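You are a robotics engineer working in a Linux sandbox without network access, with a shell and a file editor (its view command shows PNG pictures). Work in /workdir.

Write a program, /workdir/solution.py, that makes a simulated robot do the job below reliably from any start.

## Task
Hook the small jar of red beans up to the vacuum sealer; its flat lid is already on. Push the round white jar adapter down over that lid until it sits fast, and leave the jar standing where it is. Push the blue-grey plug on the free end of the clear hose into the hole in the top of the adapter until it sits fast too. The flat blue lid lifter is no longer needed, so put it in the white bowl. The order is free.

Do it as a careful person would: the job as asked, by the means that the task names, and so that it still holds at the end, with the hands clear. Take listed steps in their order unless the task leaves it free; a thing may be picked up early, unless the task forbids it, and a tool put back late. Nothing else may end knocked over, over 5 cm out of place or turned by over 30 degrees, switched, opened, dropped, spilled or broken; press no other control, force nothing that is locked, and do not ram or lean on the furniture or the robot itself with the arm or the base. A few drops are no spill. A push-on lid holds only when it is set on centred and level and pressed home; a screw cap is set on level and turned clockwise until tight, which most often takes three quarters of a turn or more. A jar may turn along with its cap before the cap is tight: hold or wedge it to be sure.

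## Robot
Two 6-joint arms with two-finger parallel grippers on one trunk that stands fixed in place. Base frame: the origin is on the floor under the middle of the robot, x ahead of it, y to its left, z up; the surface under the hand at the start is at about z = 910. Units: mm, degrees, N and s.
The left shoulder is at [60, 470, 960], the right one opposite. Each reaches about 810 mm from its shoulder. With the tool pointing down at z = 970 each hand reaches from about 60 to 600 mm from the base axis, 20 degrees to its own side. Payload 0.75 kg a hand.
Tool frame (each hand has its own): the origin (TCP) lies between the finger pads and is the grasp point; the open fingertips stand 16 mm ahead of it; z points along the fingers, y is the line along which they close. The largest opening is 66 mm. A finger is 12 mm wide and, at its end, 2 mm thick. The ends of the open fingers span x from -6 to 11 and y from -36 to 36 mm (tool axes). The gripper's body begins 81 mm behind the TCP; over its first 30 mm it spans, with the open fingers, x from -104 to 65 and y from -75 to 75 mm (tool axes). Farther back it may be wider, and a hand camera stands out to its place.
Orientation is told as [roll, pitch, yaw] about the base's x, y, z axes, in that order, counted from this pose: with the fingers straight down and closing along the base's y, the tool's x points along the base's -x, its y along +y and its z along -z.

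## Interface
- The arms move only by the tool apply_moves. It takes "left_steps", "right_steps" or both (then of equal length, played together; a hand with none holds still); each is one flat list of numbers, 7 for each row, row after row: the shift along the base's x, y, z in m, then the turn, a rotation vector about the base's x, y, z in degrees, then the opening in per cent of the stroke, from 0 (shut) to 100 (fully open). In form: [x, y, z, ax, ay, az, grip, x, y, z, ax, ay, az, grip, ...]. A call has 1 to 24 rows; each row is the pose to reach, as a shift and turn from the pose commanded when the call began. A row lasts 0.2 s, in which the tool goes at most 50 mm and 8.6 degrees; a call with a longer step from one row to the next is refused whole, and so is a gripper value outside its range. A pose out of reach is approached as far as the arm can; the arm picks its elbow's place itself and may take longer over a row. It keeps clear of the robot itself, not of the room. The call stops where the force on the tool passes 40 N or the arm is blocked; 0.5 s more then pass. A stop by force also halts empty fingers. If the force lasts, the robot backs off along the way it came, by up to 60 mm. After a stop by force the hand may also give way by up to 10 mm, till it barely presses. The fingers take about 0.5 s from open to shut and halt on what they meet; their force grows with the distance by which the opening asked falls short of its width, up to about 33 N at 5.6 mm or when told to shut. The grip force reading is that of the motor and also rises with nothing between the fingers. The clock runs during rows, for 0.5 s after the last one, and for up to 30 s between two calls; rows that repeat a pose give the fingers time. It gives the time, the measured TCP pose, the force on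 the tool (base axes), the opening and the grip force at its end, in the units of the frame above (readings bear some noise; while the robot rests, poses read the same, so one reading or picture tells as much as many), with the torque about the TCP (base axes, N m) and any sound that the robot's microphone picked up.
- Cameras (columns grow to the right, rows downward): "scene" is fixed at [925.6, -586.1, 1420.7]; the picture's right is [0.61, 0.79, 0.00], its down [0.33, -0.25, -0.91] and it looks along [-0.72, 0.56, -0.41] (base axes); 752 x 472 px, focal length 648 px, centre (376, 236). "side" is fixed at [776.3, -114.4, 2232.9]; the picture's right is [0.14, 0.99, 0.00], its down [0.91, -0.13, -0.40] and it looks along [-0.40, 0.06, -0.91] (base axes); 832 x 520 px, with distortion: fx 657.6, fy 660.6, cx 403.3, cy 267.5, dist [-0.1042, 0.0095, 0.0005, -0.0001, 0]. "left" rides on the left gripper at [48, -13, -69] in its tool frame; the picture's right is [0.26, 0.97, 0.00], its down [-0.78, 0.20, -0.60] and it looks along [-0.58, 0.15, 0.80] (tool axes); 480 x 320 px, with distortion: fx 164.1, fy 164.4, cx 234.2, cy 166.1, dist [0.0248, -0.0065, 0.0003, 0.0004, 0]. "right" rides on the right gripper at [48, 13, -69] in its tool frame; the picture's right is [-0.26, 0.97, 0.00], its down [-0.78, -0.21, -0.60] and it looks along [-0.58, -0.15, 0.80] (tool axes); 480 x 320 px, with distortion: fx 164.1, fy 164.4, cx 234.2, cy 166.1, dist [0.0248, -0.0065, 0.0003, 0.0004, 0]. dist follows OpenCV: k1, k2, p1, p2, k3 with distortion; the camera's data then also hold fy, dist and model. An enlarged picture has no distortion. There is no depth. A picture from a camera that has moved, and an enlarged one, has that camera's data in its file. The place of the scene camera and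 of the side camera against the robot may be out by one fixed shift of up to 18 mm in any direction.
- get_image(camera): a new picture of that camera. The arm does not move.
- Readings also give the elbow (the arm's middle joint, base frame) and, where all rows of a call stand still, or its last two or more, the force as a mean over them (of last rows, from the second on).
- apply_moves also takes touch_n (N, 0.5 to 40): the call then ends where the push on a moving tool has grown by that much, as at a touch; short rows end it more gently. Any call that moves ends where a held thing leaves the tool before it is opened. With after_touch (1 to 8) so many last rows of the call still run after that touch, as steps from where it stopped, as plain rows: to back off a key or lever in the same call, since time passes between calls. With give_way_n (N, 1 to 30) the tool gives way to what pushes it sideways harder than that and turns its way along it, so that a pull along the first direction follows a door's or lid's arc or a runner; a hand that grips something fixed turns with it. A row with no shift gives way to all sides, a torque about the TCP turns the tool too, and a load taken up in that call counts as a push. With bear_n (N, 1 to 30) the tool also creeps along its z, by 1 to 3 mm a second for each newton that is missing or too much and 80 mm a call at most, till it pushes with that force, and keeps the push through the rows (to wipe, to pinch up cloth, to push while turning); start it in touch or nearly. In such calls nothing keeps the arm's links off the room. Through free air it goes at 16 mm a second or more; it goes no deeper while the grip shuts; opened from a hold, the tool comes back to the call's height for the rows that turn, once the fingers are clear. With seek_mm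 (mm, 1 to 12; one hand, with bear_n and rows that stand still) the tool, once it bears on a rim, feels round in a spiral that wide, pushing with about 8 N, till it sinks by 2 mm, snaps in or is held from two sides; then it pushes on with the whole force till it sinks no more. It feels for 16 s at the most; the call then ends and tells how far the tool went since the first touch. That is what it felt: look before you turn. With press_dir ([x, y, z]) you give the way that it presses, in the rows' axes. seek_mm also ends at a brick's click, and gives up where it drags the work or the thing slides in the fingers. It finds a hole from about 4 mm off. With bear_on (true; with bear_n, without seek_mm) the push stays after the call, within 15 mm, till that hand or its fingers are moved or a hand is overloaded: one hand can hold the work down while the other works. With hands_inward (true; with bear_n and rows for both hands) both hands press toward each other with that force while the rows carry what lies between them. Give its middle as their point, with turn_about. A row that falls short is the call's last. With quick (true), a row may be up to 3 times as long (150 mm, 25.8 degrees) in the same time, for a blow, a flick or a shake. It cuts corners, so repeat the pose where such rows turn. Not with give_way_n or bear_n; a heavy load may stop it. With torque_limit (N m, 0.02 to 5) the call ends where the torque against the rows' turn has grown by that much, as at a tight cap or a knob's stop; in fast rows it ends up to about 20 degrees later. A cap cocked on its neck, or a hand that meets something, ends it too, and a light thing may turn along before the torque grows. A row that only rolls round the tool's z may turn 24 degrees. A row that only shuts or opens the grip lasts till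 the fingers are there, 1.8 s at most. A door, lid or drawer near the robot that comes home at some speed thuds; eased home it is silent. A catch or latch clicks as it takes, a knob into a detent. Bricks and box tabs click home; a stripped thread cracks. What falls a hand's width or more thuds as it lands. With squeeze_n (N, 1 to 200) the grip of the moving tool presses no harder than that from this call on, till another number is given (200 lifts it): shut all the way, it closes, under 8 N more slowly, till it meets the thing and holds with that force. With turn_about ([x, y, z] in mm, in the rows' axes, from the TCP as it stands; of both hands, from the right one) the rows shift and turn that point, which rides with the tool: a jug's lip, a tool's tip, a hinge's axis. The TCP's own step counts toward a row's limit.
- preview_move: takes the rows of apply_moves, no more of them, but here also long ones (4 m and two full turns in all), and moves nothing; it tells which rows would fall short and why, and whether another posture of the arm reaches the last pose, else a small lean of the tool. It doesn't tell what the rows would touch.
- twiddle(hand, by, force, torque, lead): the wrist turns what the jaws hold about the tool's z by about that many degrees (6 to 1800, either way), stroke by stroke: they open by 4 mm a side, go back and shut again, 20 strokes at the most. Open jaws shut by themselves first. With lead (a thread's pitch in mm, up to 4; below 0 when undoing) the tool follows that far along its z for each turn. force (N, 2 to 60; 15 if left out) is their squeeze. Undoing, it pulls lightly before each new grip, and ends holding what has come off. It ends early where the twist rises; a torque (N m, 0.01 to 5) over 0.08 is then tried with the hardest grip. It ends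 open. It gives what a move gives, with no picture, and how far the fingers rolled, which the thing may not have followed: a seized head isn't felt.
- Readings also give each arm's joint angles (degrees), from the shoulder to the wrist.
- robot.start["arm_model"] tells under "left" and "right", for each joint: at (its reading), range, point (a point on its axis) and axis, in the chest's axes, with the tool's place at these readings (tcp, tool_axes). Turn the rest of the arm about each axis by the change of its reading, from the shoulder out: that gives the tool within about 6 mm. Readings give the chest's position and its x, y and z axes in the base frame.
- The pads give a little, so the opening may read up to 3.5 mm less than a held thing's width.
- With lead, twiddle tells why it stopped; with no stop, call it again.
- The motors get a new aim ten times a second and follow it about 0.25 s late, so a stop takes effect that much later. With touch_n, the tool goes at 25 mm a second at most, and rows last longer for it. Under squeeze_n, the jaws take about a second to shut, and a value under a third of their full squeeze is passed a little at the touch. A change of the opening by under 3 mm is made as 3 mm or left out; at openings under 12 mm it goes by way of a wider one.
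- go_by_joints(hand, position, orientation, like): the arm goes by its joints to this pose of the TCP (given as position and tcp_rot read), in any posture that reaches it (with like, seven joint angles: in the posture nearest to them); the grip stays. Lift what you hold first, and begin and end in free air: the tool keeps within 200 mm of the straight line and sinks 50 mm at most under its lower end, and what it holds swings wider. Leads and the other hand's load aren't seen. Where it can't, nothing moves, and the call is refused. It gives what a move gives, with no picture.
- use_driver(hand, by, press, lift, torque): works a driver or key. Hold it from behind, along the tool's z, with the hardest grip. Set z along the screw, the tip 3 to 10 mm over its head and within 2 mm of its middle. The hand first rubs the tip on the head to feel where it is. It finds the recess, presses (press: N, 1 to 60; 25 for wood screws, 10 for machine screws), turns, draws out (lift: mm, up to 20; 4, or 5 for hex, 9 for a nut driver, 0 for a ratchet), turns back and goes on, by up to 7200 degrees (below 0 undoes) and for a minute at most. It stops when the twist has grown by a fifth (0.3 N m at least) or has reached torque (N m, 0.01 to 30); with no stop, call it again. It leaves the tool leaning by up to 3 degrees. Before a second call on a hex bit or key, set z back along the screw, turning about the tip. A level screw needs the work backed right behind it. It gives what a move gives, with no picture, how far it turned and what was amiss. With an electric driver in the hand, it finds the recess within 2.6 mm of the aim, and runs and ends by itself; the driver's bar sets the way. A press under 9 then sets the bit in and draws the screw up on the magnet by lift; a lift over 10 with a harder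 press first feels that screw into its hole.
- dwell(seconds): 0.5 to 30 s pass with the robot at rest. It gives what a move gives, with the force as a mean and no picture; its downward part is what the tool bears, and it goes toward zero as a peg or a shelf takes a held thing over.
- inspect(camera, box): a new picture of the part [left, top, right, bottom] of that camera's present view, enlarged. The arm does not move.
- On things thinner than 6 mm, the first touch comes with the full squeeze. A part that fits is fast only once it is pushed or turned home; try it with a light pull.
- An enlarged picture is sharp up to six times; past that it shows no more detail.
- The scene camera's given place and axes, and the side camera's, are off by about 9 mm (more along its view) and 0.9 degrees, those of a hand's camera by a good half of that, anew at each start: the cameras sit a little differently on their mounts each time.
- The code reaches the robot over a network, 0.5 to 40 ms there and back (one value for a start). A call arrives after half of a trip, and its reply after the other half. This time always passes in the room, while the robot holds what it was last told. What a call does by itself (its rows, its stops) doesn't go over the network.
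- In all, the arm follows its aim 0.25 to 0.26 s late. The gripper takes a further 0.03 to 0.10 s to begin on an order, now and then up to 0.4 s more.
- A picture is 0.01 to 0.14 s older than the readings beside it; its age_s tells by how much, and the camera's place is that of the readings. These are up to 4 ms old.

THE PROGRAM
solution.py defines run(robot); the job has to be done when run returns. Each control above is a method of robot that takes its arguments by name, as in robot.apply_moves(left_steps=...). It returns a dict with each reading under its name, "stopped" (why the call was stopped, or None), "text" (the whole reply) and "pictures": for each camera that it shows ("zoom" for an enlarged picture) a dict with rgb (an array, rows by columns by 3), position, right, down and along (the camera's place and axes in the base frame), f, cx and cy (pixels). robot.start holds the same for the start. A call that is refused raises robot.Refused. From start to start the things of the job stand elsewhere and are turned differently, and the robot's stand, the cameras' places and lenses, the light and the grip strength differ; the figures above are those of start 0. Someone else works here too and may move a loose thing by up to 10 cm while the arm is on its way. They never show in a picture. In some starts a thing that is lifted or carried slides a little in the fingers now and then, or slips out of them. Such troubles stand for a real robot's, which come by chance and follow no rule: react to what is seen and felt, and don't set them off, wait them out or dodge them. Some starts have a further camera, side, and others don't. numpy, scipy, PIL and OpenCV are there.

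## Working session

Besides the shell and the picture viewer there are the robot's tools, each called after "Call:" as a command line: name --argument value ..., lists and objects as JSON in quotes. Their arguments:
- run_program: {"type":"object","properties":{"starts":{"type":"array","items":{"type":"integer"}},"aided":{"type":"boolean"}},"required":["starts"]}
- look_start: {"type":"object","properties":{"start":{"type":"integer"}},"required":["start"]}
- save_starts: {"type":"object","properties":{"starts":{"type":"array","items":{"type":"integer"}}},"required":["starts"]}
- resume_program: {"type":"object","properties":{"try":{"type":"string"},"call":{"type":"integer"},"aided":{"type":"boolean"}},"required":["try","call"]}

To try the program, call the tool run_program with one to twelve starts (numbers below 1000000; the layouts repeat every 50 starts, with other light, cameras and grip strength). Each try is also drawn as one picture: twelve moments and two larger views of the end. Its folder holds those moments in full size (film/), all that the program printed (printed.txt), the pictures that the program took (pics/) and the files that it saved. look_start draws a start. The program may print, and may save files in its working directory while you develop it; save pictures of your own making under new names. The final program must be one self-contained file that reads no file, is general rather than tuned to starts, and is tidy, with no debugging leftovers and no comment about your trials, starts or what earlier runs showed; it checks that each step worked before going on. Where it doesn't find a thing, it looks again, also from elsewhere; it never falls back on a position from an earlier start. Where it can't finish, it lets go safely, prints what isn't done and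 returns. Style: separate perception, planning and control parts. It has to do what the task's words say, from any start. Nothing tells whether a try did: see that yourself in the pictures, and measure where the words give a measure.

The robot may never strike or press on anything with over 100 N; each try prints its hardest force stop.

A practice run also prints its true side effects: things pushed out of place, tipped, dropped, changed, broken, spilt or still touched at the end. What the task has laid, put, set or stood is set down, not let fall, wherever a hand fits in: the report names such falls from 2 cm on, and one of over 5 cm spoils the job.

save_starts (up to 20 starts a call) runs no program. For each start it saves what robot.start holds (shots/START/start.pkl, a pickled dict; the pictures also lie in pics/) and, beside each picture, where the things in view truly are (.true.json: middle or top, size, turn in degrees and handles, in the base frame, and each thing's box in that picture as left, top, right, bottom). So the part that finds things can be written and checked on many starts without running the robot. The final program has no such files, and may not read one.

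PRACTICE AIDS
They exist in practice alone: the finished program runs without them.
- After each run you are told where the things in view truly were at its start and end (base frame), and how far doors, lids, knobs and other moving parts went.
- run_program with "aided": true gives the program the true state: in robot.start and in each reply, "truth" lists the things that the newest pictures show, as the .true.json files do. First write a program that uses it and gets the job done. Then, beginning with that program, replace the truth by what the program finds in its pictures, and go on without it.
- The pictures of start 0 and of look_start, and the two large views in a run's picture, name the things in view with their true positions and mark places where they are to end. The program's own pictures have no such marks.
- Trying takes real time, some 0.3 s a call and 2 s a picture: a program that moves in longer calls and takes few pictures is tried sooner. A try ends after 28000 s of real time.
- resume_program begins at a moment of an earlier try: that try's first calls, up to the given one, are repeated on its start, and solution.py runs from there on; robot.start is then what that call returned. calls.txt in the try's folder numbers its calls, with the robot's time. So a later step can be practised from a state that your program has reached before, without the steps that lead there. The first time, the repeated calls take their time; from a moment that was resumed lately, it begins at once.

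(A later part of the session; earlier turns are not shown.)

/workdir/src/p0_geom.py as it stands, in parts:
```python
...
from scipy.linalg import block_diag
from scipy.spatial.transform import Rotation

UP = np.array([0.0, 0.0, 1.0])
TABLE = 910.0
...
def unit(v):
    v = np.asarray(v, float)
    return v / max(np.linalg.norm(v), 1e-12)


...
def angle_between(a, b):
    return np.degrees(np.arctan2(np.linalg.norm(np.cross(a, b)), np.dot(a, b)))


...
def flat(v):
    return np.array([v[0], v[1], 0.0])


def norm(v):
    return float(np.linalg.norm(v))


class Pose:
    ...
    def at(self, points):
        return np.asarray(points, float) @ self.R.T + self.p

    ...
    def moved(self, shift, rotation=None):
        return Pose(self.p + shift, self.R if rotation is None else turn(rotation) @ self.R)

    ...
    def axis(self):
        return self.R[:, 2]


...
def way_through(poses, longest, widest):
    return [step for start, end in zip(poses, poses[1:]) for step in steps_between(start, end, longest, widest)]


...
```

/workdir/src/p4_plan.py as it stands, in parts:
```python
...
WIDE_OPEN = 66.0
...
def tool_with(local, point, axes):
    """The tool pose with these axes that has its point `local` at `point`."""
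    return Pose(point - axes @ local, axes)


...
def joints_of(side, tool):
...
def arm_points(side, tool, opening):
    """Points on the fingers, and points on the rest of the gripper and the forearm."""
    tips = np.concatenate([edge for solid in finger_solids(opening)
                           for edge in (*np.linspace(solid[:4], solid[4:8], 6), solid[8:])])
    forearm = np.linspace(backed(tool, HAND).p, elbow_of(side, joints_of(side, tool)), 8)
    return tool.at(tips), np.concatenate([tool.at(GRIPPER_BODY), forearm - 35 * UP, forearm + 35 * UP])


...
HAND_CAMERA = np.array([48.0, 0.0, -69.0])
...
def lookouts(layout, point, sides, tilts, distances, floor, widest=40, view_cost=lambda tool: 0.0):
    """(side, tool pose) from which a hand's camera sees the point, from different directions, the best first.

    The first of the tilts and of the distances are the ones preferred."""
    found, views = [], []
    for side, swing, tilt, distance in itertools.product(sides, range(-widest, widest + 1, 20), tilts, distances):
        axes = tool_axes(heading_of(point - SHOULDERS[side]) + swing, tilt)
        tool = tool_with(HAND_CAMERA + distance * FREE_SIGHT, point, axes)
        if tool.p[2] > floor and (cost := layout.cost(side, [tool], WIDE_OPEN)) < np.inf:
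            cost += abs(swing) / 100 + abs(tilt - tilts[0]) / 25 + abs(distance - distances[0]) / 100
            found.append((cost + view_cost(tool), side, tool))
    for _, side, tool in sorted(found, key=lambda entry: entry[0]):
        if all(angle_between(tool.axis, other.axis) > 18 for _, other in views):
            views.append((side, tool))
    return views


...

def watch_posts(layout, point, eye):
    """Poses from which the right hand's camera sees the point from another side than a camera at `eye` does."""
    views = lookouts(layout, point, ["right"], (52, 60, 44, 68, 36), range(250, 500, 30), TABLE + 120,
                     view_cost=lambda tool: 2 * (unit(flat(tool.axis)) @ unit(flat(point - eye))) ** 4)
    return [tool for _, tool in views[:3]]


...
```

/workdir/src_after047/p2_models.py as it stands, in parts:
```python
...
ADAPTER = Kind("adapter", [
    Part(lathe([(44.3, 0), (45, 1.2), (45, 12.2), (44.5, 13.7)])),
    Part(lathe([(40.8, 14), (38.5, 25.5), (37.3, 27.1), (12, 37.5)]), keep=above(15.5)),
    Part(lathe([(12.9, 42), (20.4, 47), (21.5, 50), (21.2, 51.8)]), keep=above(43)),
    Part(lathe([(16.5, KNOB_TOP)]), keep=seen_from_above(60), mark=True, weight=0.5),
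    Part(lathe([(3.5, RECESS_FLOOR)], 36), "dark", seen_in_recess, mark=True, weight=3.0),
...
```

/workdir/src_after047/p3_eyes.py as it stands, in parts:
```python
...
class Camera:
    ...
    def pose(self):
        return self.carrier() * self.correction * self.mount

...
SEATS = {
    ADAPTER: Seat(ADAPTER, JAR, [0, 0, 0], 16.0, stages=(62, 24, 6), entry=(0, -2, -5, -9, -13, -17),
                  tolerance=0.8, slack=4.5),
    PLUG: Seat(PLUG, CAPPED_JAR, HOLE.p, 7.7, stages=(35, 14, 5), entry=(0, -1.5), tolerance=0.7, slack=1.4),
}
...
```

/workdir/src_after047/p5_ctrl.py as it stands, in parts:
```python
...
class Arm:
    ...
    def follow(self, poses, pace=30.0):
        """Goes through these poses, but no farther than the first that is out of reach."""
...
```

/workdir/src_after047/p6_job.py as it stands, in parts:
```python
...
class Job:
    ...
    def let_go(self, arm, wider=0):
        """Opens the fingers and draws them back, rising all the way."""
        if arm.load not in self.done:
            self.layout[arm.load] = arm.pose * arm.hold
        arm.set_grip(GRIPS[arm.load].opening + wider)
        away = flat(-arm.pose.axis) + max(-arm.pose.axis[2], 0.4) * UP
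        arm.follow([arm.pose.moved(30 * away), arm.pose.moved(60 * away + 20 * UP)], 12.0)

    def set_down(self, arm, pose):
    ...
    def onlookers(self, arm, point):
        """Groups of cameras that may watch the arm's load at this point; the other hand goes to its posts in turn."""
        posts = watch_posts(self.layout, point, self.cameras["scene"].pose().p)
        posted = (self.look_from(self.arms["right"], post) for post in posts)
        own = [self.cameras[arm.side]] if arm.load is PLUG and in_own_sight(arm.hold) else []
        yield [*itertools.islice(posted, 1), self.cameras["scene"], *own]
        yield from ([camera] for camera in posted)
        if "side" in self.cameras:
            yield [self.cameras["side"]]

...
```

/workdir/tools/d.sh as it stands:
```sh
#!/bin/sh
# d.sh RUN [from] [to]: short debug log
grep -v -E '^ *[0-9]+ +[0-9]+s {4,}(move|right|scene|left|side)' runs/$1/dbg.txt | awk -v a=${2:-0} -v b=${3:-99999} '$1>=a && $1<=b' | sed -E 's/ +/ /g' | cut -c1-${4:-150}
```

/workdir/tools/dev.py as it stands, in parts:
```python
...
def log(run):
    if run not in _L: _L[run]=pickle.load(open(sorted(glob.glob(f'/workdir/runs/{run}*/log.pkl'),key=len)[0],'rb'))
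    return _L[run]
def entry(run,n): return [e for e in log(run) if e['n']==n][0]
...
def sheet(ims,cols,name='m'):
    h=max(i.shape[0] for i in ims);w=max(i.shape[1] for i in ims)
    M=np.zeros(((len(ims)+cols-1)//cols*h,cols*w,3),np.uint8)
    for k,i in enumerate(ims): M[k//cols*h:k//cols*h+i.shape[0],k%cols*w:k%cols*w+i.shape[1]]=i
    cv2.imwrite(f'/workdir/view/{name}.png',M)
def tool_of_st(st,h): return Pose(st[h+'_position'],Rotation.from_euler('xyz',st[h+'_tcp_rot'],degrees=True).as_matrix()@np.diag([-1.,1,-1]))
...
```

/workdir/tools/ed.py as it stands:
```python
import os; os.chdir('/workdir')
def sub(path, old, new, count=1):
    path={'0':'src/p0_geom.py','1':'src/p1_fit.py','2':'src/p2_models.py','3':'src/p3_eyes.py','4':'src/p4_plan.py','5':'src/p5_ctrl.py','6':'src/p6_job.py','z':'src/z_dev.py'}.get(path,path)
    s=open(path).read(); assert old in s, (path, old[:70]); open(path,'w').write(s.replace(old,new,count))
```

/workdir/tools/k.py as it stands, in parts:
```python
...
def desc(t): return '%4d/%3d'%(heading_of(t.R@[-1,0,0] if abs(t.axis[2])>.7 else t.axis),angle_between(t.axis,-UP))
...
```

```bash
cd /workdir && tools/d.sh 049_start616 0 700 170 | grep -n -B14 -A2 TROUBLE | head -120
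```

```text
65-102 164s width 40.6
66-104 169s travel miss 8 mm 1 deg
67-104 169s carried adapter [-65. 19. 67. 46. 60. -62.]
68-105 169s hold adapter [6.2 0. 1.8] moved [ 0.2 -0.3 -0.4] turned [ 0.4 -0.4 -0.6] sup 0.72 seen 0.59
69-107 176s travel miss 14 mm 1 deg
70-109 176s GAP [ 5. 3.3 64. ] ax [0.5 1. ] true [ 4.8 3.5 62.7] tilt 1 F [3.9, -13.6, 2.0] op 40.6
71-113 181s GAP [-0.5 0.9 63.8] ax [-0. 0.1] true [ 0. 0.9 62.7] tilt 1 F [0.5, -0.8, 3.5] op 40.6
72-116 184s GAP [ 0.8 2.9 23.3] ax [-0.1 -0.3] true [ 0. 2.1 22.7] tilt 1 F [-0.6, -0.7, 5.3] op 40.6
73-120 187s GAP [ 1. -0.4 22. ] ax [-0.3 -0.3] true [ 0.2 -0.9 21.7] tilt 0 F [4.6, -10.5, 1.2] op 40.6
74-125 191s GAP [-0.8 -0.9 4.3] ax [-0.1 -0.4] true [-2. -1.8 3.7] tilt 1 F [1.8, -10.4, -0.5] op 40.6
75-130 195s GAP [-1.4 -0.7 5.2] ax [ 0.3 -0.6] true [-2.1 -1.7 4.7] tilt 1 F [1.4, -2.2, -8.3] op 40.6
76-134 198s GAP [ 0.1 -0.3 4.9] ax [ 0.6 -0.1] true [-1.3 -1. 4.7] tilt 1 F [5.0, -19.0, 2.0] op 40.6
77-143 206s GAP [ 0.9 1.1 -14.8] ax [-0.5 0. ] true [ 0.2 -0. -14.3] tilt 0 F [2.3, -1.7, 9.7] op 40.6
78-146 210s adapter released ad[ 381 70 1042] t0
79:148 214s TROUBLE the left arm fell short of its aim
80-149 220s travel miss 7 mm 1 deg
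81-151 226s travel miss 6 mm 1 deg
--
94-181 262s width 40.6
95-183 265s travel miss 2 mm 0 deg
96-183 265s carried adapter [-66. 17. 71. 48. 60. -64.]
97-184 265s hold adapter [6.9 0. 3.9] moved [ 0.1 -0.4 -0.6] turned [ 0.2 -0.4 -0.3] sup 0.77 seen 0.59
98-186 272s travel miss 14 mm 2 deg
99-188 272s GAP [ 2.2 9.5 62.4] ax [-0.3 0. ] true [ 2.1 9. 61.7] tilt 0 F [3.3, -4.0, -5.7] op 40.6
100-191 276s GAP [ 1.7 0.1 66.1] ax [-0.6 0.9] true [ 2.3 -0.4 64.7] tilt 1 F [-4.5, 14.5, -7.9] op 40.6
101-194 280s GAP [ 0.3 2.6 25.4] ax [-0.4 -0. ] true [ 0.2 2. 24.7] tilt 0 F [-0.6, -1.0, 5.6] op 40.6
102-197 282s GAP [-0.4 -0.2 23.4] ax [-0.3 -0.3] true [-0.9 -1.8 22.7] tilt 0 F [-4.0, 14.9, -6.7] op 40.6
103-202 286s GAP [ 1.3 -1.5 7.1] ax [-0.3 -0.3] true [ 1.2 -2.9 6.7] tilt 0 F [1.0, -4.1, -3.6] op 40.6
104-207 290s GAP [-0.3 -3.1 7.4] ax [0.1 0.2] true [-1.1 -4.1 6.7] tilt 1 F [0.6, -2.5, -9.5] op 40.6
105-212 294s GAP [0.8 0. 8.4] ax [-0.6 1. ] true [ 0.3 -1.5 7.7] tilt 1 F [-1.5, 7.9, -4.3] op 40.6
106-223 303s GAP [ 1. 0.4 -14.3] ax [-0.6 1.1] true [ 0.3 -0.5 -14.3] tilt 1 F [-0.5, -0.6, 7.1] op 40.6
107-226 308s adapter released ja[381 69 971] t0 ad[ 381 69 1042] t0
108:228 312s TROUBLE the left arm fell short of its aim
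109-230 318s travel miss 6 mm 1 deg
110-232 325s travel miss 3 mm 1 deg
--
123-260 358s width 40.6
124-262 361s travel miss 8 mm 1 deg
125-262 361s carried adapter [-66. 17. 70. 48. 60. -64.]
126-263 361s hold adapter [4.5 0. 2.9] moved [ 0.2 0.3 -0.6] turned [ 1.2 -0.6 -1.8] sup 0.71 seen 0.62
127-265 368s travel miss 13 mm 1 deg
128-267 368s GAP [ 3.8 6.4 68.1] ax [-0.9 1.4] true [ 4.4 5.4 67.7] tilt 1 F [2.7, -4.6, -3.4] op 40.6
129-271 374s GAP [-0.5 -1.6 61.3] ax [ 0.3 -0.1] true [-0.1 -1.9 60.7] tilt 1 F [-4.1, 13.8, -7.8] op 40.6
130-274 377s GAP [ 1.1 -0. 22.3] ax [ 0.3 -0.6] true [ 0.9 -0.7 21.7] tilt 1 F [-1.5, 0.3, 2.5] op 40.6
131-279 381s GAP [0. 1.3 5.4] ax [ 0.1 -0.8] true [-1. 0.4 4.7] tilt 1 F [5.3, -7.1, 0.0] op 40.6
132-284 385s GAP [-0.5 -1.4 7. ] ax [-0.4 0. ] true [-1.8 -2. 6.7] tilt 0 F [6.8, -13.5, 1.4] op 40.6
133-289 389s GAP [1.1 0.1 7.5] ax [-0.4 -0.2] true [ 0.2 -0.9 6.7] tilt 0 F [-4.5, 9.6, -6.7] op 40.6
134-294 392s GAP [-1.4 -1.1 7. ] ax [-0.3 0.1] true [-1.9 -2. 6.7] tilt 0 F [1.1, -3.6, 4.2] op 40.3
135-304 401s GAP [ 1.2 0.6 -14.4] ax [-0.5 0.3] true [ 0.2 0.9 -15.3] tilt 0 F [2.5, -9.0, 8.9] op 40.3
136-307 405s adapter released ja[381 68 971] t0
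137:309 410s TROUBLE the left arm fell short of its aim
138-311 416s travel miss 6 mm 1 deg
139-313 422s travel miss 5 mm 0 deg
--
150-338 452s standoff 16 adapter [ 375.4 58.8 1046.2] err [ -5.6 -10.2 4.2] tilt 2.0 sup 0.81 seen 0.81
151-340 455s miss [-1.4 0.3 -1.1]
152-341 456s width 40.0
153-343 459s travel miss 5 mm 0 deg
154-343 459s carried adapter [-66. 18. 70. 48. 60. -64.]
155-344 459s hold adapter [1.9 0. 3. ] moved [ 0.9 -0.3 -0.7] turned [ 1. -1. -1.5] sup 0.77 seen 0.64
156-346 466s travel miss 17 mm 2 deg
157-348 466s GAP [ 4.8 6.7 63.6] ax [-1.3 1.5] true [ 4.6 6.3 62.7] tilt 1 F [2.3, -4.3, -3.8] op 40.0
158-352 472s GAP [-0.9 -1.8 64.9] ax [0. 0.5] true [-1. -1.2 63.7] tilt 1 F [0.9, 2.2, 3.7] op 40.0
159-357 477s GAP [ 2.4 2.8 21.6] ax [ 0.6 -0.3] true [ 1.7 2.1 21.7] tilt 1 F [4.4, -17.8, 3.2] op 40.0
160-361 480s GAP [-0.1 0.5 23.2] ax [ 0.3 -0. ] true [-1.2 0. 22.7] tilt 1 F [0.2, -0.2, 3.2] op 40.0
161-364 482s GAP [0.6 0.1 4.5] ax [ 0.4 -0.2] true [-0.2 0.1 3.7] tilt 1 F [-0.2, -0.5, 5.8] op 40.0
162-373 489s GAP [ 1.1 1.8 -14.1] ax [-0.3 -1.4] true [ 0.1 -0.4 -14.3] tilt 2 F [0.6, -4.8, 9.8] op 39.8
163-376 494s adapter released ja[381 69 971] t0 ad[ 381 68 1042] t0
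164:378 498s TROUBLE the left arm fell short of its aim
165-380 504s travel miss 7 mm 1 deg
166-382 511s travel miss 7 mm 1 deg
--
179-412 546s width 40.3
180-414 549s travel miss 3 mm 0 deg
181-414 549s carried adapter [-66. 18. 70. 47. 61. -63.]
182-415 549s hold adapter [3.9 0. 3.7] moved [-0.1 0.7 0.4] turned [ 1. -0.9 -1.5] sup 0.73 seen 0.65
183-417 556s travel miss 17 mm 2 deg
184-419 556s GAP [ 4.1 10.1 61.1] ax [-0.2 0. ] true [ 4.1 10. 60.7] tilt 0 F [4.1, -8.0, -1.0] op 40.3
185-422 560s GAP [-1.4 1.4 64.7] ax [-0.3 0.6] true [-1.9 1.7 63.7] tilt 0 F [-3.5, 15.1, -8.8] op 40.3
186-425 563s GAP [ 0.6 2.6 21.1] ax [-0.2 -0.1] true [ 0.1 2. 19.7] tilt 0 F [-0.9, -2.2, 5.3] op 40.3
187-429 566s GAP [-0.3 -1.4 24.5] ax [ 0.2 -0.4] true [-1.1 -1.8 24.7] tilt 0 F [-4.7, 13.6, -5.9] op 40.3
188-434 570s GAP [ 2.2 -0.5 6.4] ax [ 0.1 -0.6] true [ 2. -0.7 6.7] tilt 0 F [4.1, -13.4, 3.0] op 40.3
189-439 574s GAP [-0.6 -0.9 7.1] ax [ 0.1 -0.7] true [-1.1 -0.7 6.7] tilt 0 F [1.4, -0.2, -8.5] op 40.3
190-442 576s GAP [-0.3 0.1 5.3] ax [ 0. -0.7] true [-1. 0.3 4.7] tilt 0 F [4.9, -18.2, 2.1] op 40.3
191-453 586s GAP [ 0.3 0.3 -14.8] ax [ 0.1 -0.6] true [ -0. 0.3 -14.3] tilt 0 F [1.4, -4.9, 8.3] op 40.3
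192-456 590s adapter released ja[381 68 971] t0
193:458 594s TROUBLE the left arm fell short of its aim
194-460 600s travel miss 7 mm 1 deg
195-462 607s travel miss 5 mm 1 deg
```

```bash
cd /workdir && tools/d.sh 049_start639 0 700 170 | head -90
```

```text
 1 0s mount left [-3.8 3. 11.7] sup 0.89
 2 0s mount right [-5.8 -4.5 15.4] sup 0.89
 3 5s travel miss 3 mm 1 deg
 5 5s glimpse bowl [ 383.9 -220.5 944. ] err [ 3.9 22.5 0. ] tilt 1.1 
 7 5s glimpse adapter [448. 8.9 936. ] err [ 8. 20.9 0. ] tilt 1.2 
 9 5s glimpse jar [ 380.3 212.7 1033. ] err [ 8.3 19.7 0. ] tilt 2.0 
 11 5s glimpse lid lifter [335.2 72. 919.6] err [ 2.2 24. 0.6] head 111 pitch 1 roll -1 
 13 5s glimpse plug [449.6 360.8 916.5] err [ 7.6 21.8 0.5] head -82 pitch -1 roll 1 
 14 26s travel miss 6 mm 1 deg
 16 26s slant right [-3.1 -1.3 0. ]
 16 26s check right bowl [ 378.2 -247.8 943. ] err [-1.8 -4.8 -1. ] tilt 0.0 sup 0.84 seen 0.70
 17 31s travel miss 3 mm 1 deg
 19 37s travel miss 15 mm 1 deg
 20 37s slant left [-1.6 -4.9 0. ]
 20 37s check left adapter [445.7 -5.3 930.7] err [ 5.7 6.7 -5.3] tilt 0.0 sup 0.84 seen 1.00
 21 41s travel miss 4 mm 1 deg
 22 41s slant left [-1.4 -4.5 0. ]
 22 41s check left jar [ 377. 202.7 1029. ] err [ 5. 9.7 -4. ] tilt 0.4 sup 0.84 seen 1.00
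 23 44s travel miss 4 mm 0 deg
 24 44s check left lid lifter [342.4 56.2 911.1] err [ 9.4 8.2 -7.9] head 111 pitch 0 roll -1 sup 0.88 seen 1.00
 25 51s travel miss 3 mm 0 deg
 26 51s check left plug [442.8 344.2 913.7] err [ 0.8 5.2 -2.3] head -80 pitch -5 roll 7 sup 0.99 seen 1.00
 26 51s take adapter left final True cost 0.0 [-46. 46. 52. -18. 55. 36.]
 27 58s travel miss 6 mm 1 deg
 28 58s standoff 110 adapter [442.8 -5.2 927.9] err [ 2.8 6.8 -8.1] tilt 1.0 sup 0.84 seen 1.00
 30 61s standoff 45 adapter [442.4 -6.3 928.2] err [ 2.4 5.7 -7.8] tilt 0.7 sup 0.82 seen 0.93
 32 62s standoff 16 adapter [442.8 -6.8 928.3] err [ 2.8 5.2 -7.7] tilt 0.5 sup 0.81 seen 0.85
 34 65s miss [ 1.1 -0.8 -0.9]
 35 66s width 39.4
 37 71s travel miss 16 mm 1 deg
 37 71s carried adapter [-30. 9. 68. -23. 79. 45.]
 38 71s hold adapter [4.8 0. 3. ] moved [0. 0.9 0.3] turned [-0.5 0.3 0.3] sup 0.83 seen 0.65
 40 80s travel miss 23 mm 2 deg
 42 80s GAP [ 8.2 -2.4 80.8] ax [0.1 0.9] true [ 8. 0.6 80.7] tilt 2 F [9.5, -6.2, 2.6] op 39.4
 45 84s GAP [ 0.4 2.1 61.9] ax [ 1.5 -0.1] true [-0.7 3. 61.7] tilt 1 F [15.7, -8.1, 9.9] op 39.4
 49 88s GAP [-0.4 1.4 25.5] ax [-0.8 0.1] true [-0.7 1.9 24.7] tilt 2 F [-1.8, 1.8, 0.1] op 39.4
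 54 92s GAP [-0.8 1.1 5.4] ax [-0.7 -0.3] true [-0.7 1.1 4.7] tilt 2 F [-13.4, 7.5, -9.6] op 39.4
 58 95s GAP [-0.3 -0.2 5.5] ax [-0.5 -0.5] true [0.2 0.2 5.7] tilt 2 F [11.3, -5.8, 3.1] op 39.4
 68 104s GAP [ 0.3 -0.2 -14.9] ax [ 1.6 -0.7] true [ 0.3 -0.7 -15.3] tilt 0 F [6.3, -4.6, 16.6] op 39.4
 71 108s adapter released ja[373 193 971] t0 ad[ 373 193 1042] t0 pl[442 339 916] t90 li[333 48 919] t0 bo[ 380 -243 944] t0
 75 113s press look adapter [ 377.7 202.8 1039.5] err [ 4.7 9.8 -2.5] tilt 0.1 sup 0.74 seen 0.98
 78 116s press look adapter [ 377.4 203.1 1039.3] err [ 4.4 10.1 -2.7] tilt 0.1 sup 0.76 seen 0.86
 81 121s bear 4 [ 378.4 202.1 1078.7] [13.4, -11.3, 14.6] snaps 0 None ad[ 372 194 1042] t0
 82 122s ease [ 2. -1.7 0. ] [-0.2, 0.2, -0.2]
 83 124s bear 8 [ 378.4 202.1 1078.6] [8.7, -7.6, 21.4] snaps 0 None ad[ 373 193 1042] t0
 84 127s bear 12 [ 378.3 202.1 1078.5] [7.7, -7.0, 22.3] snaps 0 None 
 85 129s >> heard: snap
 85 129s bear 16 [ 378.2 202.2 1078.5] [4.4, -3.8, 23.5] snaps 1 None 
 87 131s adapter pressed ad[ 373 193 1044] t0
 88 136s travel miss 7 mm 1 deg
 88 136s take lid lifter right final True cost 2.6 [ 55. 54. 44. 27. 66. -64.]
 90 142s travel miss 5 mm 2 deg
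 93 144s standoff 110 lid lifter [335.9 45.1 920. ] err [ 2.9 -2.9 1. ] head 109 pitch -1 roll 1 sup 0.92 seen 0.72
 95 147s standoff 45 lid lifter [335.2 46.8 921. ] err [ 2.2 -1.2 2. ] head 108 pitch -1 roll 1 sup 0.95 seen 0.67
 99 151s standoff 16 lid lifter [334.2 48.1 921.3] err [1.2 0.1 2.3] head 108 pitch -1 roll 1 sup 0.97 seen 0.43
103 156s bear 2 [330.3 63.5 932.8] [6.5, 5.7, 9.8] snaps 1 None 
103 156s miss [1.5 1.2 0.3]
104 158s width 23.0
107 164s travel miss 12 mm 1 deg
107 164s carried lid lifter [ 23. 10. 87. 30. 74. -77.]
109 165s TROUBLE the bowl was not seen under the lid lifter
112 172s travel miss 4 mm 1 deg
113 172s hold lid lifter [21.4 0. 4.4] moved [-4.4 1.9 -2.3] turned [ 2.7 -16.7 -9.6] sup 0.78 seen 0.32
118 177s lowered li[337 46 919] t0
121 181s released 
123 190s travel miss 8 mm 1 deg
125 190s glimpse bowl [ 383.9 -220.5 944. ] err [ 3.9 22.5 0. ] tilt 1.1 
127 190s glimpse jar with the adapter [ 384.7 211.3 1044. ] err [11.7 18.3 0. ] tilt 1.1 
129 190s glimpse lid lifter [338.2 69.9 919.5] err [ 1.2 23.9 0.5] head 111 pitch 1 roll -1 
131 190s glimpse plug [448.7 361.3 916.6] err [ 6.7 22.3 0.6] head -82 pitch -1 roll 1 
132 209s travel miss 4 mm 1 deg
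135 210s slant right [-3.1 -1.4 0. ]
135 210s check right bowl [ 378. -247.5 943.3] err [-2. -4.5 -0.7] tilt 0.1 sup 0.82 seen 0.73
136 215s travel miss 4 mm 0 deg
137 219s travel miss 8 mm 1 deg
139 220s slant left [-1.6 -4.8 0. ]
139 220s check left jar with the adapter [ 378.7 200.8 1039.5] err [ 5.7 7.8 -4.5] tilt 0.0 sup 0.78 seen 0.91
140 225s travel miss 3 mm 1 deg
141 229s travel miss 5 mm 1 deg
142 229s slant right [-3.1 -1.3 0. ]
142 229s check right bowl [ 378.7 -247.4 942.7] err [-1.3 -4.4 -1.3] tilt 0.8 sup 0.81 seen 1.00
143 229s blue share [-0.14, -0.08, -0.05, -0.05, -0.04]
144 233s travel miss 7 mm 1 deg
146 233s check right lid lifter [338.4 40.1 917. ] err [ 1.4 -5.9 -2. ] head 109 pitch 2 roll 2 sup 0.88 seen 1.00
148 246s travel miss 5 mm 1 deg
149 248s travel miss 4 mm 0 deg
150 248s check left plug [443.1 343.3 914.7] err [ 1.1 4.3 -1.3] head -80 pitch -7 roll 8 sup 1.00 seen 1.00
151 254s travel miss 5 mm 1 deg
151 254s take lid lifter right final True cost 2.5 [ 56. 52. 45. 17. 72. -57.]
154 264s travel miss 14 mm 2 deg
```

```bash
cd /workdir && cat > /tmp/a.py <<'E'
exec(open('/workdir/tools/dev.py').read())
for n in (145,147,148):
    e=entry('049_start616',n)
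    print(n,e['name'],{k:(len(v)//7 if isinstance(v,list) else v) for k,v in e['kw'].items()})
    print(e['r']['text'][:900])
    t=tool_of_st(e['st'],'left'); print(joints_of('left',t))
e=entry('049_start616',148)
rows=np.array(e['kw']['left_steps']).reshape(-1,7)
t=tool_of_st(entry('049_start616',147)['st'],'left')
for r in rows: 
    p=t.moved(r[:3]*1000,r[3:6]); print(p.p,joints_of('left',p))
E
python /tmp/a.py
```

```text
145 apply_moves {'left_steps': 8}
time_s: 210.1
left_position: [344.3, 76.8, 1093.4]
left_tcp_rot: [11.1, -55.5, -22.6]
left_ft_force: [18.6, -12.1, -23.3]
left_wrist_torque: [0.36, -0.77, 0.2]
left_opening: 66.1
left_finger_force: 0.0
left_joint angles: [71.8, 5.8, 0.0, 93.4, -56.5, 62.2, 74.6]
left_elbow: [87.9, 385.0, 1252.1]
right_position: [260.0, -1.6, 1148.3]
right_tcp_rot: [-3.9, -53.2, 44.2]
right_ft_force: [-11.7, -4.8, 6.4]
right_wrist_torque: [0.11, 0.27, 0.24]
right_opening: 66.1
right_finger_force: 0.5
right_joint angles: [78.3, 2.9, 0.0, 84.9, -39.0, 53.1, 48.7]
right_elbow: [74.9, -397.0, 1257.0]
left joints allow a turn about the tool's z of: [250.0, -100.0]
chest position: [0.1, -0.1, 960.0]
chest axes: [[1.0, 0.0, 0.0], [0.0, 1.0, 0.0], [0.0, 0.0, 1.0]]
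[-71.85  17.04  82.17  56.56  62.22 -74.73]
147 apply_moves {'left_steps': 3}
time_s: 211.7
left_position: [343.9, 76.6, 1095.2]
left_tcp_rot: [11.0, -55.6, -22.6]
left_ft_force: [19.5, -14.9, -20.1]
left_mean force: [18.46, -12.19, -21.96]
left_wrist_torque: [0.37, -0.68, 0.15]
left_opening: 0.0
left_finger_force: 22.3
left_joint angles: [71.9, 5.7, 0.0, 93.2, -56.5, 62.3, 74.5]
left_elbow: [88.0, 384.9, 1253.0]
right_position: [259.4, -1.9, 1150.1]
right_tcp_rot: [-3.7, -53.3, 44.1]
right_ft_force: [-11.3, -4.7, 7.5]
right_mean force: [-11.15, -5.12, 6.63]
right_wrist_torque: [0.19, 0.36, 0.26]
right_opening: 66.1
right_finger_force: 0.8
right_joint angles: [78.3, 2.8, 0.0, 84.8, -39.0, 53.1, 48.7]
right_elbow: [74.9, -397.0, 1257.0]
left joints allow a turn about the tool's z of: [250.0, -100.0]
chest position: [0.1, -0.1, 960.0]
chest axes: [[1.0, 0.0, 0.0], [0.0, 1.0, 0.0], [0.0, 0.0, 1.0]]
[-71.91  16.92  82.02  56.53  62.29 -74.57]
148 apply_moves {'left_steps': 9}
time_s: 214.2
left_position: [359.2, 61.0, 1162.3]
left_tcp_rot: [-3.5, -25.4, -49.3]
left_ft_force: [-11.7, 15.3, -13.6]
left_wrist_torque: [-0.29, -0.3, 0.04]
left_opening: 0.0
left_finger_force: 22.1
left_joint angles: [53.1, 16.5, 0.0, 51.6, 1.9, 86.3, 3.2]
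left_elbow: [145.0, 356.1, 1231.2]
right_position: [273.0, -5.8, 1142.2]
right_tcp_rot: [-5.6, -52.5, 44.0]
right_ft_force: [0.0, 1.2, 3.8]
right_wrist_torque: [0.27, 0.06, 0.19]
right_opening: 65.8
right_finger_force: 0.0
right_joint angles: [76.8, 3.7, 0.0, 84.8, -39.2, 53.5, 48.4]
right_elbow: [78.0, -393.0, 1255.8]
left joints allow a turn about the tool's z of: [170.0, -170.0]
chest position: [0.1, -0.1, 960.0]
chest axes: [[1.0, 0.0, 0.0], [0.0, 1.0, 0.0], [0.0, 0.0, 1.0]]
[-53.07  27.65  40.52  -1.88  86.27  -3.29]
[ 349.23   75.8  1099.85] [-69.45  16.16  79.99  49.82  60.08 -64.2 ]
[ 353.     74.1  1104.48] [-67.09  15.96  77.34  42.39  59.15 -53.67]
[ 358.42   69.79 1094.2 ] [-64.65  18.02  74.04  34.61  59.95 -42.98]
[ 362.3    67.99 1098.54] [-62.2   19.01  70.06  26.96  61.83 -32.58]
[ 366.18   66.21 1102.93] [-59.8   20.64  65.36  19.82  65.11 -22.9 ]
[ 370.07   64.44 1107.37] [-57.51  22.92  59.85  13.46  69.68 -14.18]
[ 373.97   62.68 1111.85] [-55.36  25.92  53.38   7.95  75.43  -6.55]
[ 377.87   60.94 1116.37] [-53.4   29.76  45.66   3.26  82.32   0.  ]
[ 377.87   60.94 1116.37] [-53.4   29.76  45.66   3.26  82.32   0.  ]
```

```bash
cd /workdir && cat > /tmp/a.py <<'E'
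exec(open('/workdir/tools/dev.py').read())
e=entry('049_start616',146)
print(e['name'],list(e['r']['pictures']))
ims=[cv2.resize(p['rgb'][...,::-1],None,fx=1.3,fy=1.3) for p in e['r']['pictures'].values()]
e=entry('049_start616',145)
ims+=[cv2.resize(p['rgb'][...,::-1],None,fx=1.3,fy=1.3) for p in e['r']['pictures'].values()]
print(list(e['r']['pictures']))
sheet(ims,2)
for n in range(104,149):
    e=entry('049_start616',n)
    if e['name']=='apply_moves': print(n,[k for k in e['kw']],e['st']['left_position'],e['st']['left_ft_force'],e['st']['right_position'],e['st']['right_ft_force'])
E
python /tmp/a.py
```

```text
get_image ['side']
[]
104 ['left_steps'] [384.6, 65.5, 1156.8] [6.6, -18.9, 5.4] [321.0, -473.8, 1180.0] [3.8, -0.1, 0.9]
106 ['right_steps'] [384.5, 66.3, 1157.5] [4.9, -14.0, 3.2] [299.0, -31.8, 1140.9] [0.1, -1.3, 4.1]
107 ['right_steps'] [384.5, 66.5, 1157.7] [3.9, -13.6, 2.0] [275.7, -8.2, 1141.2] [1.3, 1.8, 7.7]
110 ['left_steps'] [379.0, 62.9, 1161.4] [-5.1, 14.8, -8.3] [275.4, -8.1, 1139.8] [0.2, 0.6, 4.9]
111 ['left_steps'] [378.5, 63.4, 1157.8] [0.5, -0.8, 3.5] [275.3, -8.1, 1139.6] [-0.8, -0.3, 5.2]
114 ['left_steps'] [378.7, 63.8, 1117.5] [-0.6, -0.7, 5.3] [275.3, -7.8, 1139.0] [-0.8, -2.1, 3.0]
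117 ['left_steps'] [378.3, 59.1, 1118.2] [-4.4, 14.6, -5.1] [275.2, -7.7, 1138.6] [0.1, -1.8, 2.2]
118 ['left_steps'] [378.5, 60.1, 1116.1] [4.6, -10.5, 1.2] [275.1, -7.7, 1138.3] [-1.0, -1.1, 3.0]
121 ['left_steps'] [378.5, 62.7, 1102.7] [0.9, -0.7, 4.7] [275.0, -7.6, 1138.0] [-0.7, -2.3, 2.0]
122 ['left_steps'] [376.8, 59.9, 1099.5] [-0.8, 1.9, 4.5] [275.0, -7.5, 1137.8] [-0.1, -2.8, 1.2]
123 ['left_steps'] [376.4, 59.3, 1098.5] [1.8, -10.4, -0.5] [274.9, -7.5, 1137.8] [-0.2, -3.3, 1.5]
126 ['left_steps'] [377.7, 59.1, 1099.7] [-1.6, -2.6, -7.6] [274.8, -7.4, 1137.6] [-0.3, -4.3, 0.3]
127 ['left_steps'] [377.2, 59.9, 1096.6] [5.7, -17.1, 0.5] [274.8, -7.3, 1137.5] [-2.0, -3.1, 0.5]
128 ['left_steps'] [376.2, 59.4, 1099.3] [1.4, -2.2, -8.3] [274.8, -7.3, 1137.4] [-1.6, -3.4, 0.2]
131 ['left_steps'] [376.7, 59.1, 1101.4] [-0.7, -1.3, -9.4] [274.8, -7.2, 1137.3] [0.3, -2.9, 0.3]
132 ['left_steps'] [377.7, 60.2, 1099.2] [5.0, -19.0, 2.0] [274.9, -7.1, 1137.0] [-0.5, -3.4, 0.4]
135 ['left_steps'] [378.1, 61.3, 1096.5] [5.0, -17.3, 1.7] [274.9, -7.0, 1136.9] [-1.4, -2.8, 0.0]
136 ['left_steps'] [378.2, 61.1, 1093.6] [3.0, -10.4, 7.4] [274.9, -7.0, 1136.8] [-0.1, -2.3, -0.4]
137 ['left_steps'] [377.6, 61.4, 1091.8] [2.3, -2.7, 2.7] [274.9, -7.0, 1136.8] [0.2, -2.9, -0.1]
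138 ['left_steps'] [377.4, 61.7, 1090.8] [1.8, -1.2, 4.3] [274.9, -6.9, 1136.7] [-1.2, -2.6, -0.7]
139 ['left_steps'] [376.7, 61.8, 1085.4] [1.3, -1.3, 5.5] [274.9, -6.9, 1136.6] [-0.3, -2.6, -0.3]
140 ['left_steps'] [377.1, 61.4, 1079.7] [2.1, -2.2, 6.8] [274.9, -6.9, 1136.6] [-0.6, -2.5, 0.9]
141 ['left_steps'] [377.1, 61.0, 1079.5] [2.3, -1.7, 9.7] [274.9, -6.8, 1136.5] [-0.8, -2.5, -0.2]
144 ['left_steps'] [375.4, 61.6, 1073.7] [0.9, -0.3, 4.6] [274.9, -6.9, 1136.5] [-1.1, -3.3, 0.5]
145 ['left_steps'] [344.3, 76.8, 1093.4] [18.6, -12.1, -23.3] [260.0, -1.6, 1148.3] [-11.7, -4.8, 6.4]
147 ['left_steps'] [343.9, 76.6, 1095.2] [19.5, -14.9, -20.1] [259.4, -1.9, 1150.1] [-11.3, -4.7, 7.5]
148 ['left_steps'] [359.2, 61.0, 1162.3] [-11.7, 15.3, -13.6] [273.0, -5.8, 1142.2] [0.0, 1.2, 3.8]
```

View /workdir/view/m.png

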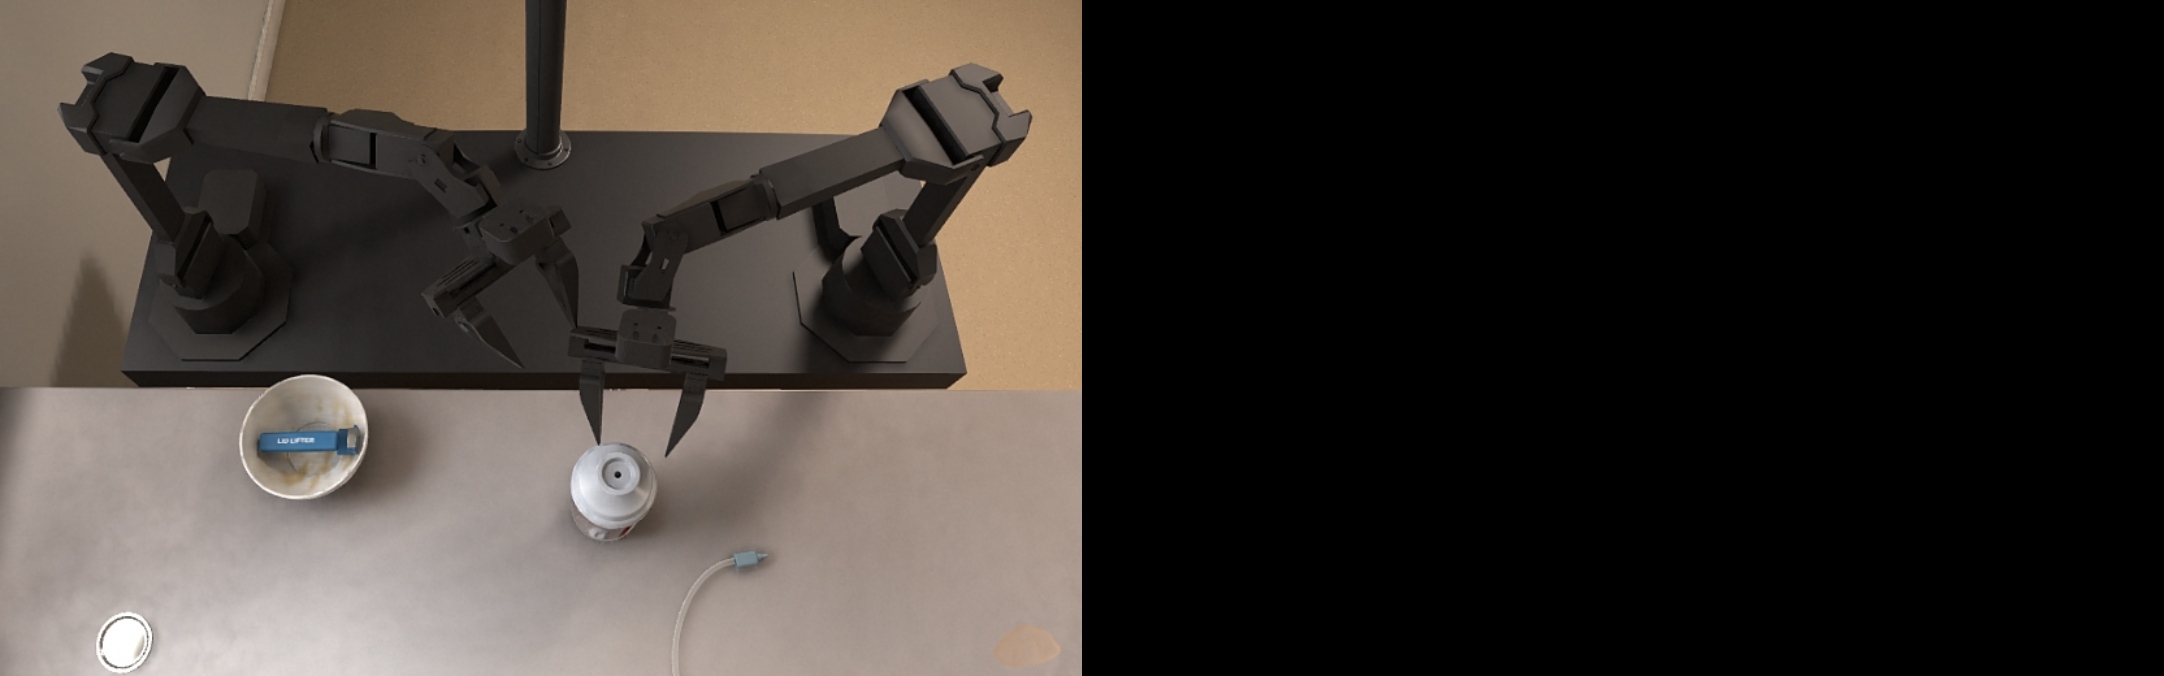

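```bash
cd /workdir && cat > tools/apart.py <<'E'
exec(open('/workdir/tools/dev.py').read())
from scipy.spatial.distance import cdist
import gc
def cloud(side,t,op): return np.concatenate(arm_points(side,t,op))
for pat in sys.argv[1:]:
  for f in sorted(glob.glob(f'/workdir/runs/{pat}*/log.pkl')):
    L=pickle.load(open(f,'rb')); prev=None; worst=(999,0); moved=(0,0)
    for e in L:
        st=e['st']
        if e['name']=='apply_moves' and prev is not None:
            side='left' if 'left_steps' in e['kw'] else 'right'; other='right' if side=='left' else 'left'
            t=tool_of_st(prev,side); o=cloud(other,tool_of_st(prev,other),prev[other+'_opening'])
            for r in np.array(e['kw'][side+'_steps']).reshape(-1,7):
                d=cdist(cloud(side,t.moved(r[:3]*1000,r[3:6]),st[side+'_opening']),o).min()
                if d<worst[0]: worst=(round(d),e['n'],side)
            m=norm(np.array(st[other+'_position'])-prev[other+'_position'])
            if m>moved[0]: moved=(round(m,1),e['n'])
        prev=st
    print(f.split('/')[-2],'closest',worst,'idle arm moved',moved); del L; gc.collect()
E
python tools/apart.py 049 045 044 043 2>&1 | tail -50
```

```text
049_start616 closest (1, 309, 'left') idle arm moved (23.0, 306)
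049_start639 closest (52, 46, 'left') idle arm moved (1.8, 255)
045_start502 closest (42, 89, 'left') idle arm moved (2.5, 14)
045_start503 closest (53, 87, 'left') idle arm moved (1.5, 14)
045_start507 closest (12, 130, 'left') idle arm moved (2.0, 258)
045_start514 closest (46, 128, 'right') idle arm moved (2.1, 153)
045_start519 closest (36, 130, 'left') idle arm moved (2.2, 16)
045_start520 closest (38, 99, 'left') idle arm moved (2.5, 186)
045_start523 closest (55, 84, 'right') idle arm moved (2.0, 15)
045_start526 closest (71, 186, 'left') idle arm moved (2.3, 16)
045_start532 closest (30, 101, 'left') idle arm moved (1.5, 161)
045_start537 closest (12, 70, 'left') idle arm moved (1.4, 222)
045_start543 closest (104, 170, 'left') idle arm moved (2.3, 15)
045_start548 closest (31, 163, 'left') idle arm moved (2.2, 50)
044_start403 closest (135, 486, 'left') idle arm moved (1.7, 213)
043_start419 closest (20, 232, 'left') idle arm moved (1.8, 19)
```

```bash
cd /workdir && cat tools/k.py; ls tools
```

```text
exec(open('/workdir/tools/dev.py').read())
SL=np.array([1.5,-6.,0])
def layout_of(T):
    c=lambda n:np.array(T[n]['centre'])
    return Layout({JAR:Pose(c('sealed bean jar')+[0,0,63]),ADAPTER:Pose(c('jar sealer adapter')-[0,0,26]),BOWL:Pose(c('used dish')-[0,0,34]),
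     LIFTER:Pose(c('lid lifter')-[0,0,9],lying(T['lid lifter']['yaw'])),PLUG:PLUG.placed(c('grey hose plug'),lying(-78))})
def desc(t): return '%4d/%3d'%(heading_of(t.R@[-1,0,0] if abs(t.axis[2])>.7 else t.axis),angle_between(t.axis,-UP))
if __name__=='__main__':
  for i in range(int(sys.argv[1]),int(sys.argv[2])):
    T=truth_of(i); T.setdefault('grey hose plug',{'centre':[442,339,916]}); L=layout_of(T); out='%2d'%i; t0=time.time()
    def step(k):
        global out,L
        out+=' |'
        for n in range(3):
            t=plan_transfer(L,k,goal_of(L,k),4+2*n)
            if t is None: out+=' NONE'; break
            g=grip_frame(k,L[k])*t.grasp; h=hold_of(k,g,levelled(k,L[k])); e=t.end*h.inverse()
            out+=' %s%s>%s c%.1f g%.0f'%(t.side[0],desc(g),desc(e),t.cost,L.clearance(t.side,g,GRIPS[k].opening,[k]))
            if k.long: out+='' if abs(t.grasp.R[1,1])>.999 else '*'
            if route(L,t.side,SL,home(t.side),backed(g,110),GRIPS[k].opening) is None: out+=' NOROUTE1'
            if route(L,t.side,SL,g.moved(30*UP),e.moved((35 if not t.final or k is PLUG else 75)*UP),0,k,h) is None: out+=' NOROUTE2'
            if not t.final: out+=' RELAY%s'%(np.round(t.end.at(k.middle)-L[k].at(k.middle))[:2].astype(int))
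            elif k in SEATS: out+=' w%d'%len(watch_posts(L,t.end.p+16*UP,np.array([900,-500,1400])))
            L[k]=t.end
            if route(L,t.side,SL,backed(e,60).moved(20*UP),home(t.side),66) is None: out+=' NOROUTE3'
            if t.final: break
        if k is ADAPTER: L=L.capped(L[k])
        if k is LIFTER: L.pop(k)
    for k in ((ADAPTER,LIFTER) if adapter_goes_first(L) else (LIFTER,ADAPTER)): step(k)
    step(PLUG)
    print(out,'%.0fs'%(time.time()-t0))
apart.py
d.sh
dev.py
ed.py
g1.py
gf.py
gl.py
grid.py
k.py
k2.py
k3.py
k4.py
k5.py
k6.py
kin.py
mont.py
overview.py
shape.py
sheet.py
tc.py
te.py
tf.py
tg.py
tj.py
tk.py
tm.py
tp.py
tw.py
unused.py
```

```bash
cd /workdir && cat > /tmp/e.py <<'E'
exec(open('/workdir/tools/ed.py').read())
sub('0','from scipy.spatial.transform import Rotation','from scipy.spatial import KDTree\nfrom scipy.spatial.transform import Rotation')
sub('4','''            found.append((cost + view_cost(tool), side, tool))
    for _, side, tool in sorted(found, key=lambda entry: entry[0]):
        if all(angle_between(tool.axis, other.axis) > 18 for _, other in views):''',
'''            found.append((cost + view_cost(tool), side, tool))
    for cost, side, tool in sorted(found, key=lambda entry: entry[0]):
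        if cost < np.inf and all(angle_between(tool.axis, other.axis) > 18 for _, other in views):''')
sub('4','''def watch_posts(layout, point, eye):
    """Poses from which the right hand's camera sees the point from another side than a camera at `eye` does."""
    views = lookouts(layout, point, ["right"], (52, 60, 44, 68, 36), range(250, 500, 30), TABLE + 120,
                     view_cost=lambda tool: 2 * (unit(flat(tool.axis)) @ unit(flat(point - eye))) ** 4)
    return [tool for _, tool in views[:3]]
''','''def watch_posts(layout, point, eye, left_way):
    """Poses from which the right hand's camera sees the point from another side than a camera at `eye` does.

    They leave room for the left arm on its way through the poses `left_way`."""
    left_arm = KDTree(np.concatenate([points for tool in way_through(left_way, 25, 10)
                                      for points in arm_points("left", tool, WIDE_OPEN)]))

    def view_cost(tool):
        apart = left_arm.query(np.concatenate(arm_points("right", tool, WIDE_OPEN)))[0].min()
        return 2 * (unit(flat(tool.axis)) @ unit(flat(point - eye))) ** 4 if apart > 45 else np.inf

    views = lookouts(layout, point, ["right"], (52, 60, 44, 68, 36), range(250, 500, 30), TABLE + 120, 40, view_cost)
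    return [tool for _, tool in views[:3]]
''')
sub('6','''        posts = watch_posts(self.layout, point, self.cameras["scene"].pose().p)
''','''        seated = tool_with(arm.hold.p, point - SEATS[arm.load].depth * UP, arm.pose.R)
        way = [arm.pose.moved(25 * UP), seated, drawn_back(seated)[-1]]
        posts = watch_posts(self.layout, point, self.cameras["scene"].pose().p, way)
''')
sub('6','''        away = flat(-arm.pose.axis) + max(-arm.pose.axis[2], 0.4) * UP
        arm.follow([arm.pose.moved(30 * away), arm.pose.moved(60 * away + 20 * UP)], 12.0)
''','''        arm.follow(drawn_back(arm.pose), 12.0)
''')
sub('6','"""Opens the fingers and draws them back, rising all the way."""','"""Opens the fingers and draws them back."""')
sub('4','''def watch_posts(''','''def drawn_back(tool):
    """Poses by which the open fingers leave what they held, rising all the way."""
    away = flat(-tool.axis) + max(-tool.axis[2], 0.4) * UP
    return [tool.moved(30 * away), tool.moved(60 * away + 20 * UP)]


def watch_posts(''')
sub('tools/k.py',"out+=' w%d'%len(watch_posts(L,t.end.p+16*UP,np.array([900,-500,1400])))",
"""
                pt=t.end.p+(16*UP if k is ADAPTER else 0); ws=watch_posts(L,pt,np.array([900,-500,1400]),[e.moved(100*UP),e,drawn_back(e)[-1]]); far=e.moved([0,900,0]); w0=watch_posts(L,pt,np.array([900,-500,1400]),[far,far.moved(UP)])
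                out+=' w%d %s'%(len(ws),'same' if norm(ws[0].p-w0[0].p)<1 else '[%s %.0f->%s %.0f]'%(desc(w0[0]),norm(w0[0].at(HAND_CAMERA)-pt),desc(ws[0]),norm(ws[0].at(HAND_CAMERA)-pt)))""")
E
python /tmp/e.py && (python tools/k.py 0 25 > /tmp/k1.txt & python tools/k.py 25 50 > /tmp/k2.txt; wait); cat /tmp/k1.txt /tmp/k2.txt | sed -E 's/ +/ /g' | grep -o -E '^ ?[0-9]+|w[0-9] (same|\[[^]]*\])|NONE|NOROUTE.' | tr '\n' ' ' | sed -E 's/ +([0-9]+) w/\n\1 w/g'
```

```text
0 w3 same w3 same
1 w3 same w3 same
2 w3 same w3 same
3 w3 same w3 same
4 w3 [ 55/ 52 250-> 55/ 52 280] w3 same
5 w3 [ 65/ 52 250-> 65/ 52 310] w3 same
6 w3 same w3 same
7 w3 [ 62/ 52 250-> 62/ 52 280] w3 same
8 w3 same w3 same
9 w3 same w3 same
10 w3 same w3 same
11 w3 same w3 same
12 w3 [ 59/ 52 250-> 59/ 52 280] w3 same
13 w3 same w3 same
14 w3 same w3 same
15 w3 same w3 same
16 w3 [ 59/ 52 250-> 59/ 52 280] w3 same
17 w3 [ 61/ 52 250-> 61/ 52 310] w3 same
18 w3 same w3 same
19 w3 [ 63/ 52 250-> 43/ 52 280] w3 same
20 w3 same w3 same
21 w3 [ 58/ 52 250-> 58/ 52 310] w3 same
22 w3 same w3 same
23 w3 same w3 same
24 w3 same w3 same
25 w3 same w3 same
26 w3 [ 54/ 52 250-> 54/ 52 280] w3 same
27 w3 [ 67/ 52 250-> 67/ 52 280] w3 same
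28 w3 same w3 same
29 w3 same w3 same
30 w3 same w3 same
31 w3 [ 64/ 52 250-> 64/ 52 310] w3 same
32 w3 [ 69/ 52 250-> 69/ 52 280] w3 same
33 w3 same w3 same
34 w3 same w3 same
35 w3 [ 54/ 52 250-> 54/ 52 310] w3 same
36 w3 same w3 same
37 w3 [ 62/ 52 250-> 62/ 52 310] w3 same
38 w3 same w3 same
39 w3 same w3 same
40 w3 [ 54/ 52 250-> 54/ 52 280] w3 same
41 w3 same w3 same
42 w3 [ 58/ 52 250-> 58/ 52 310] w3 same
43 w3 same w3 same
44 w3 same w3 same
45 w3 same w3 same
46 w3 [ 61/ 52 250-> 41/ 52 280] w3 same
47 w3 same w3 same
48 w3 [ 57/ 52 250-> 57/ 52 280] w3 same
49 w3 [ 53/ 52 250-> 53/ 52 280] w3 same 
```

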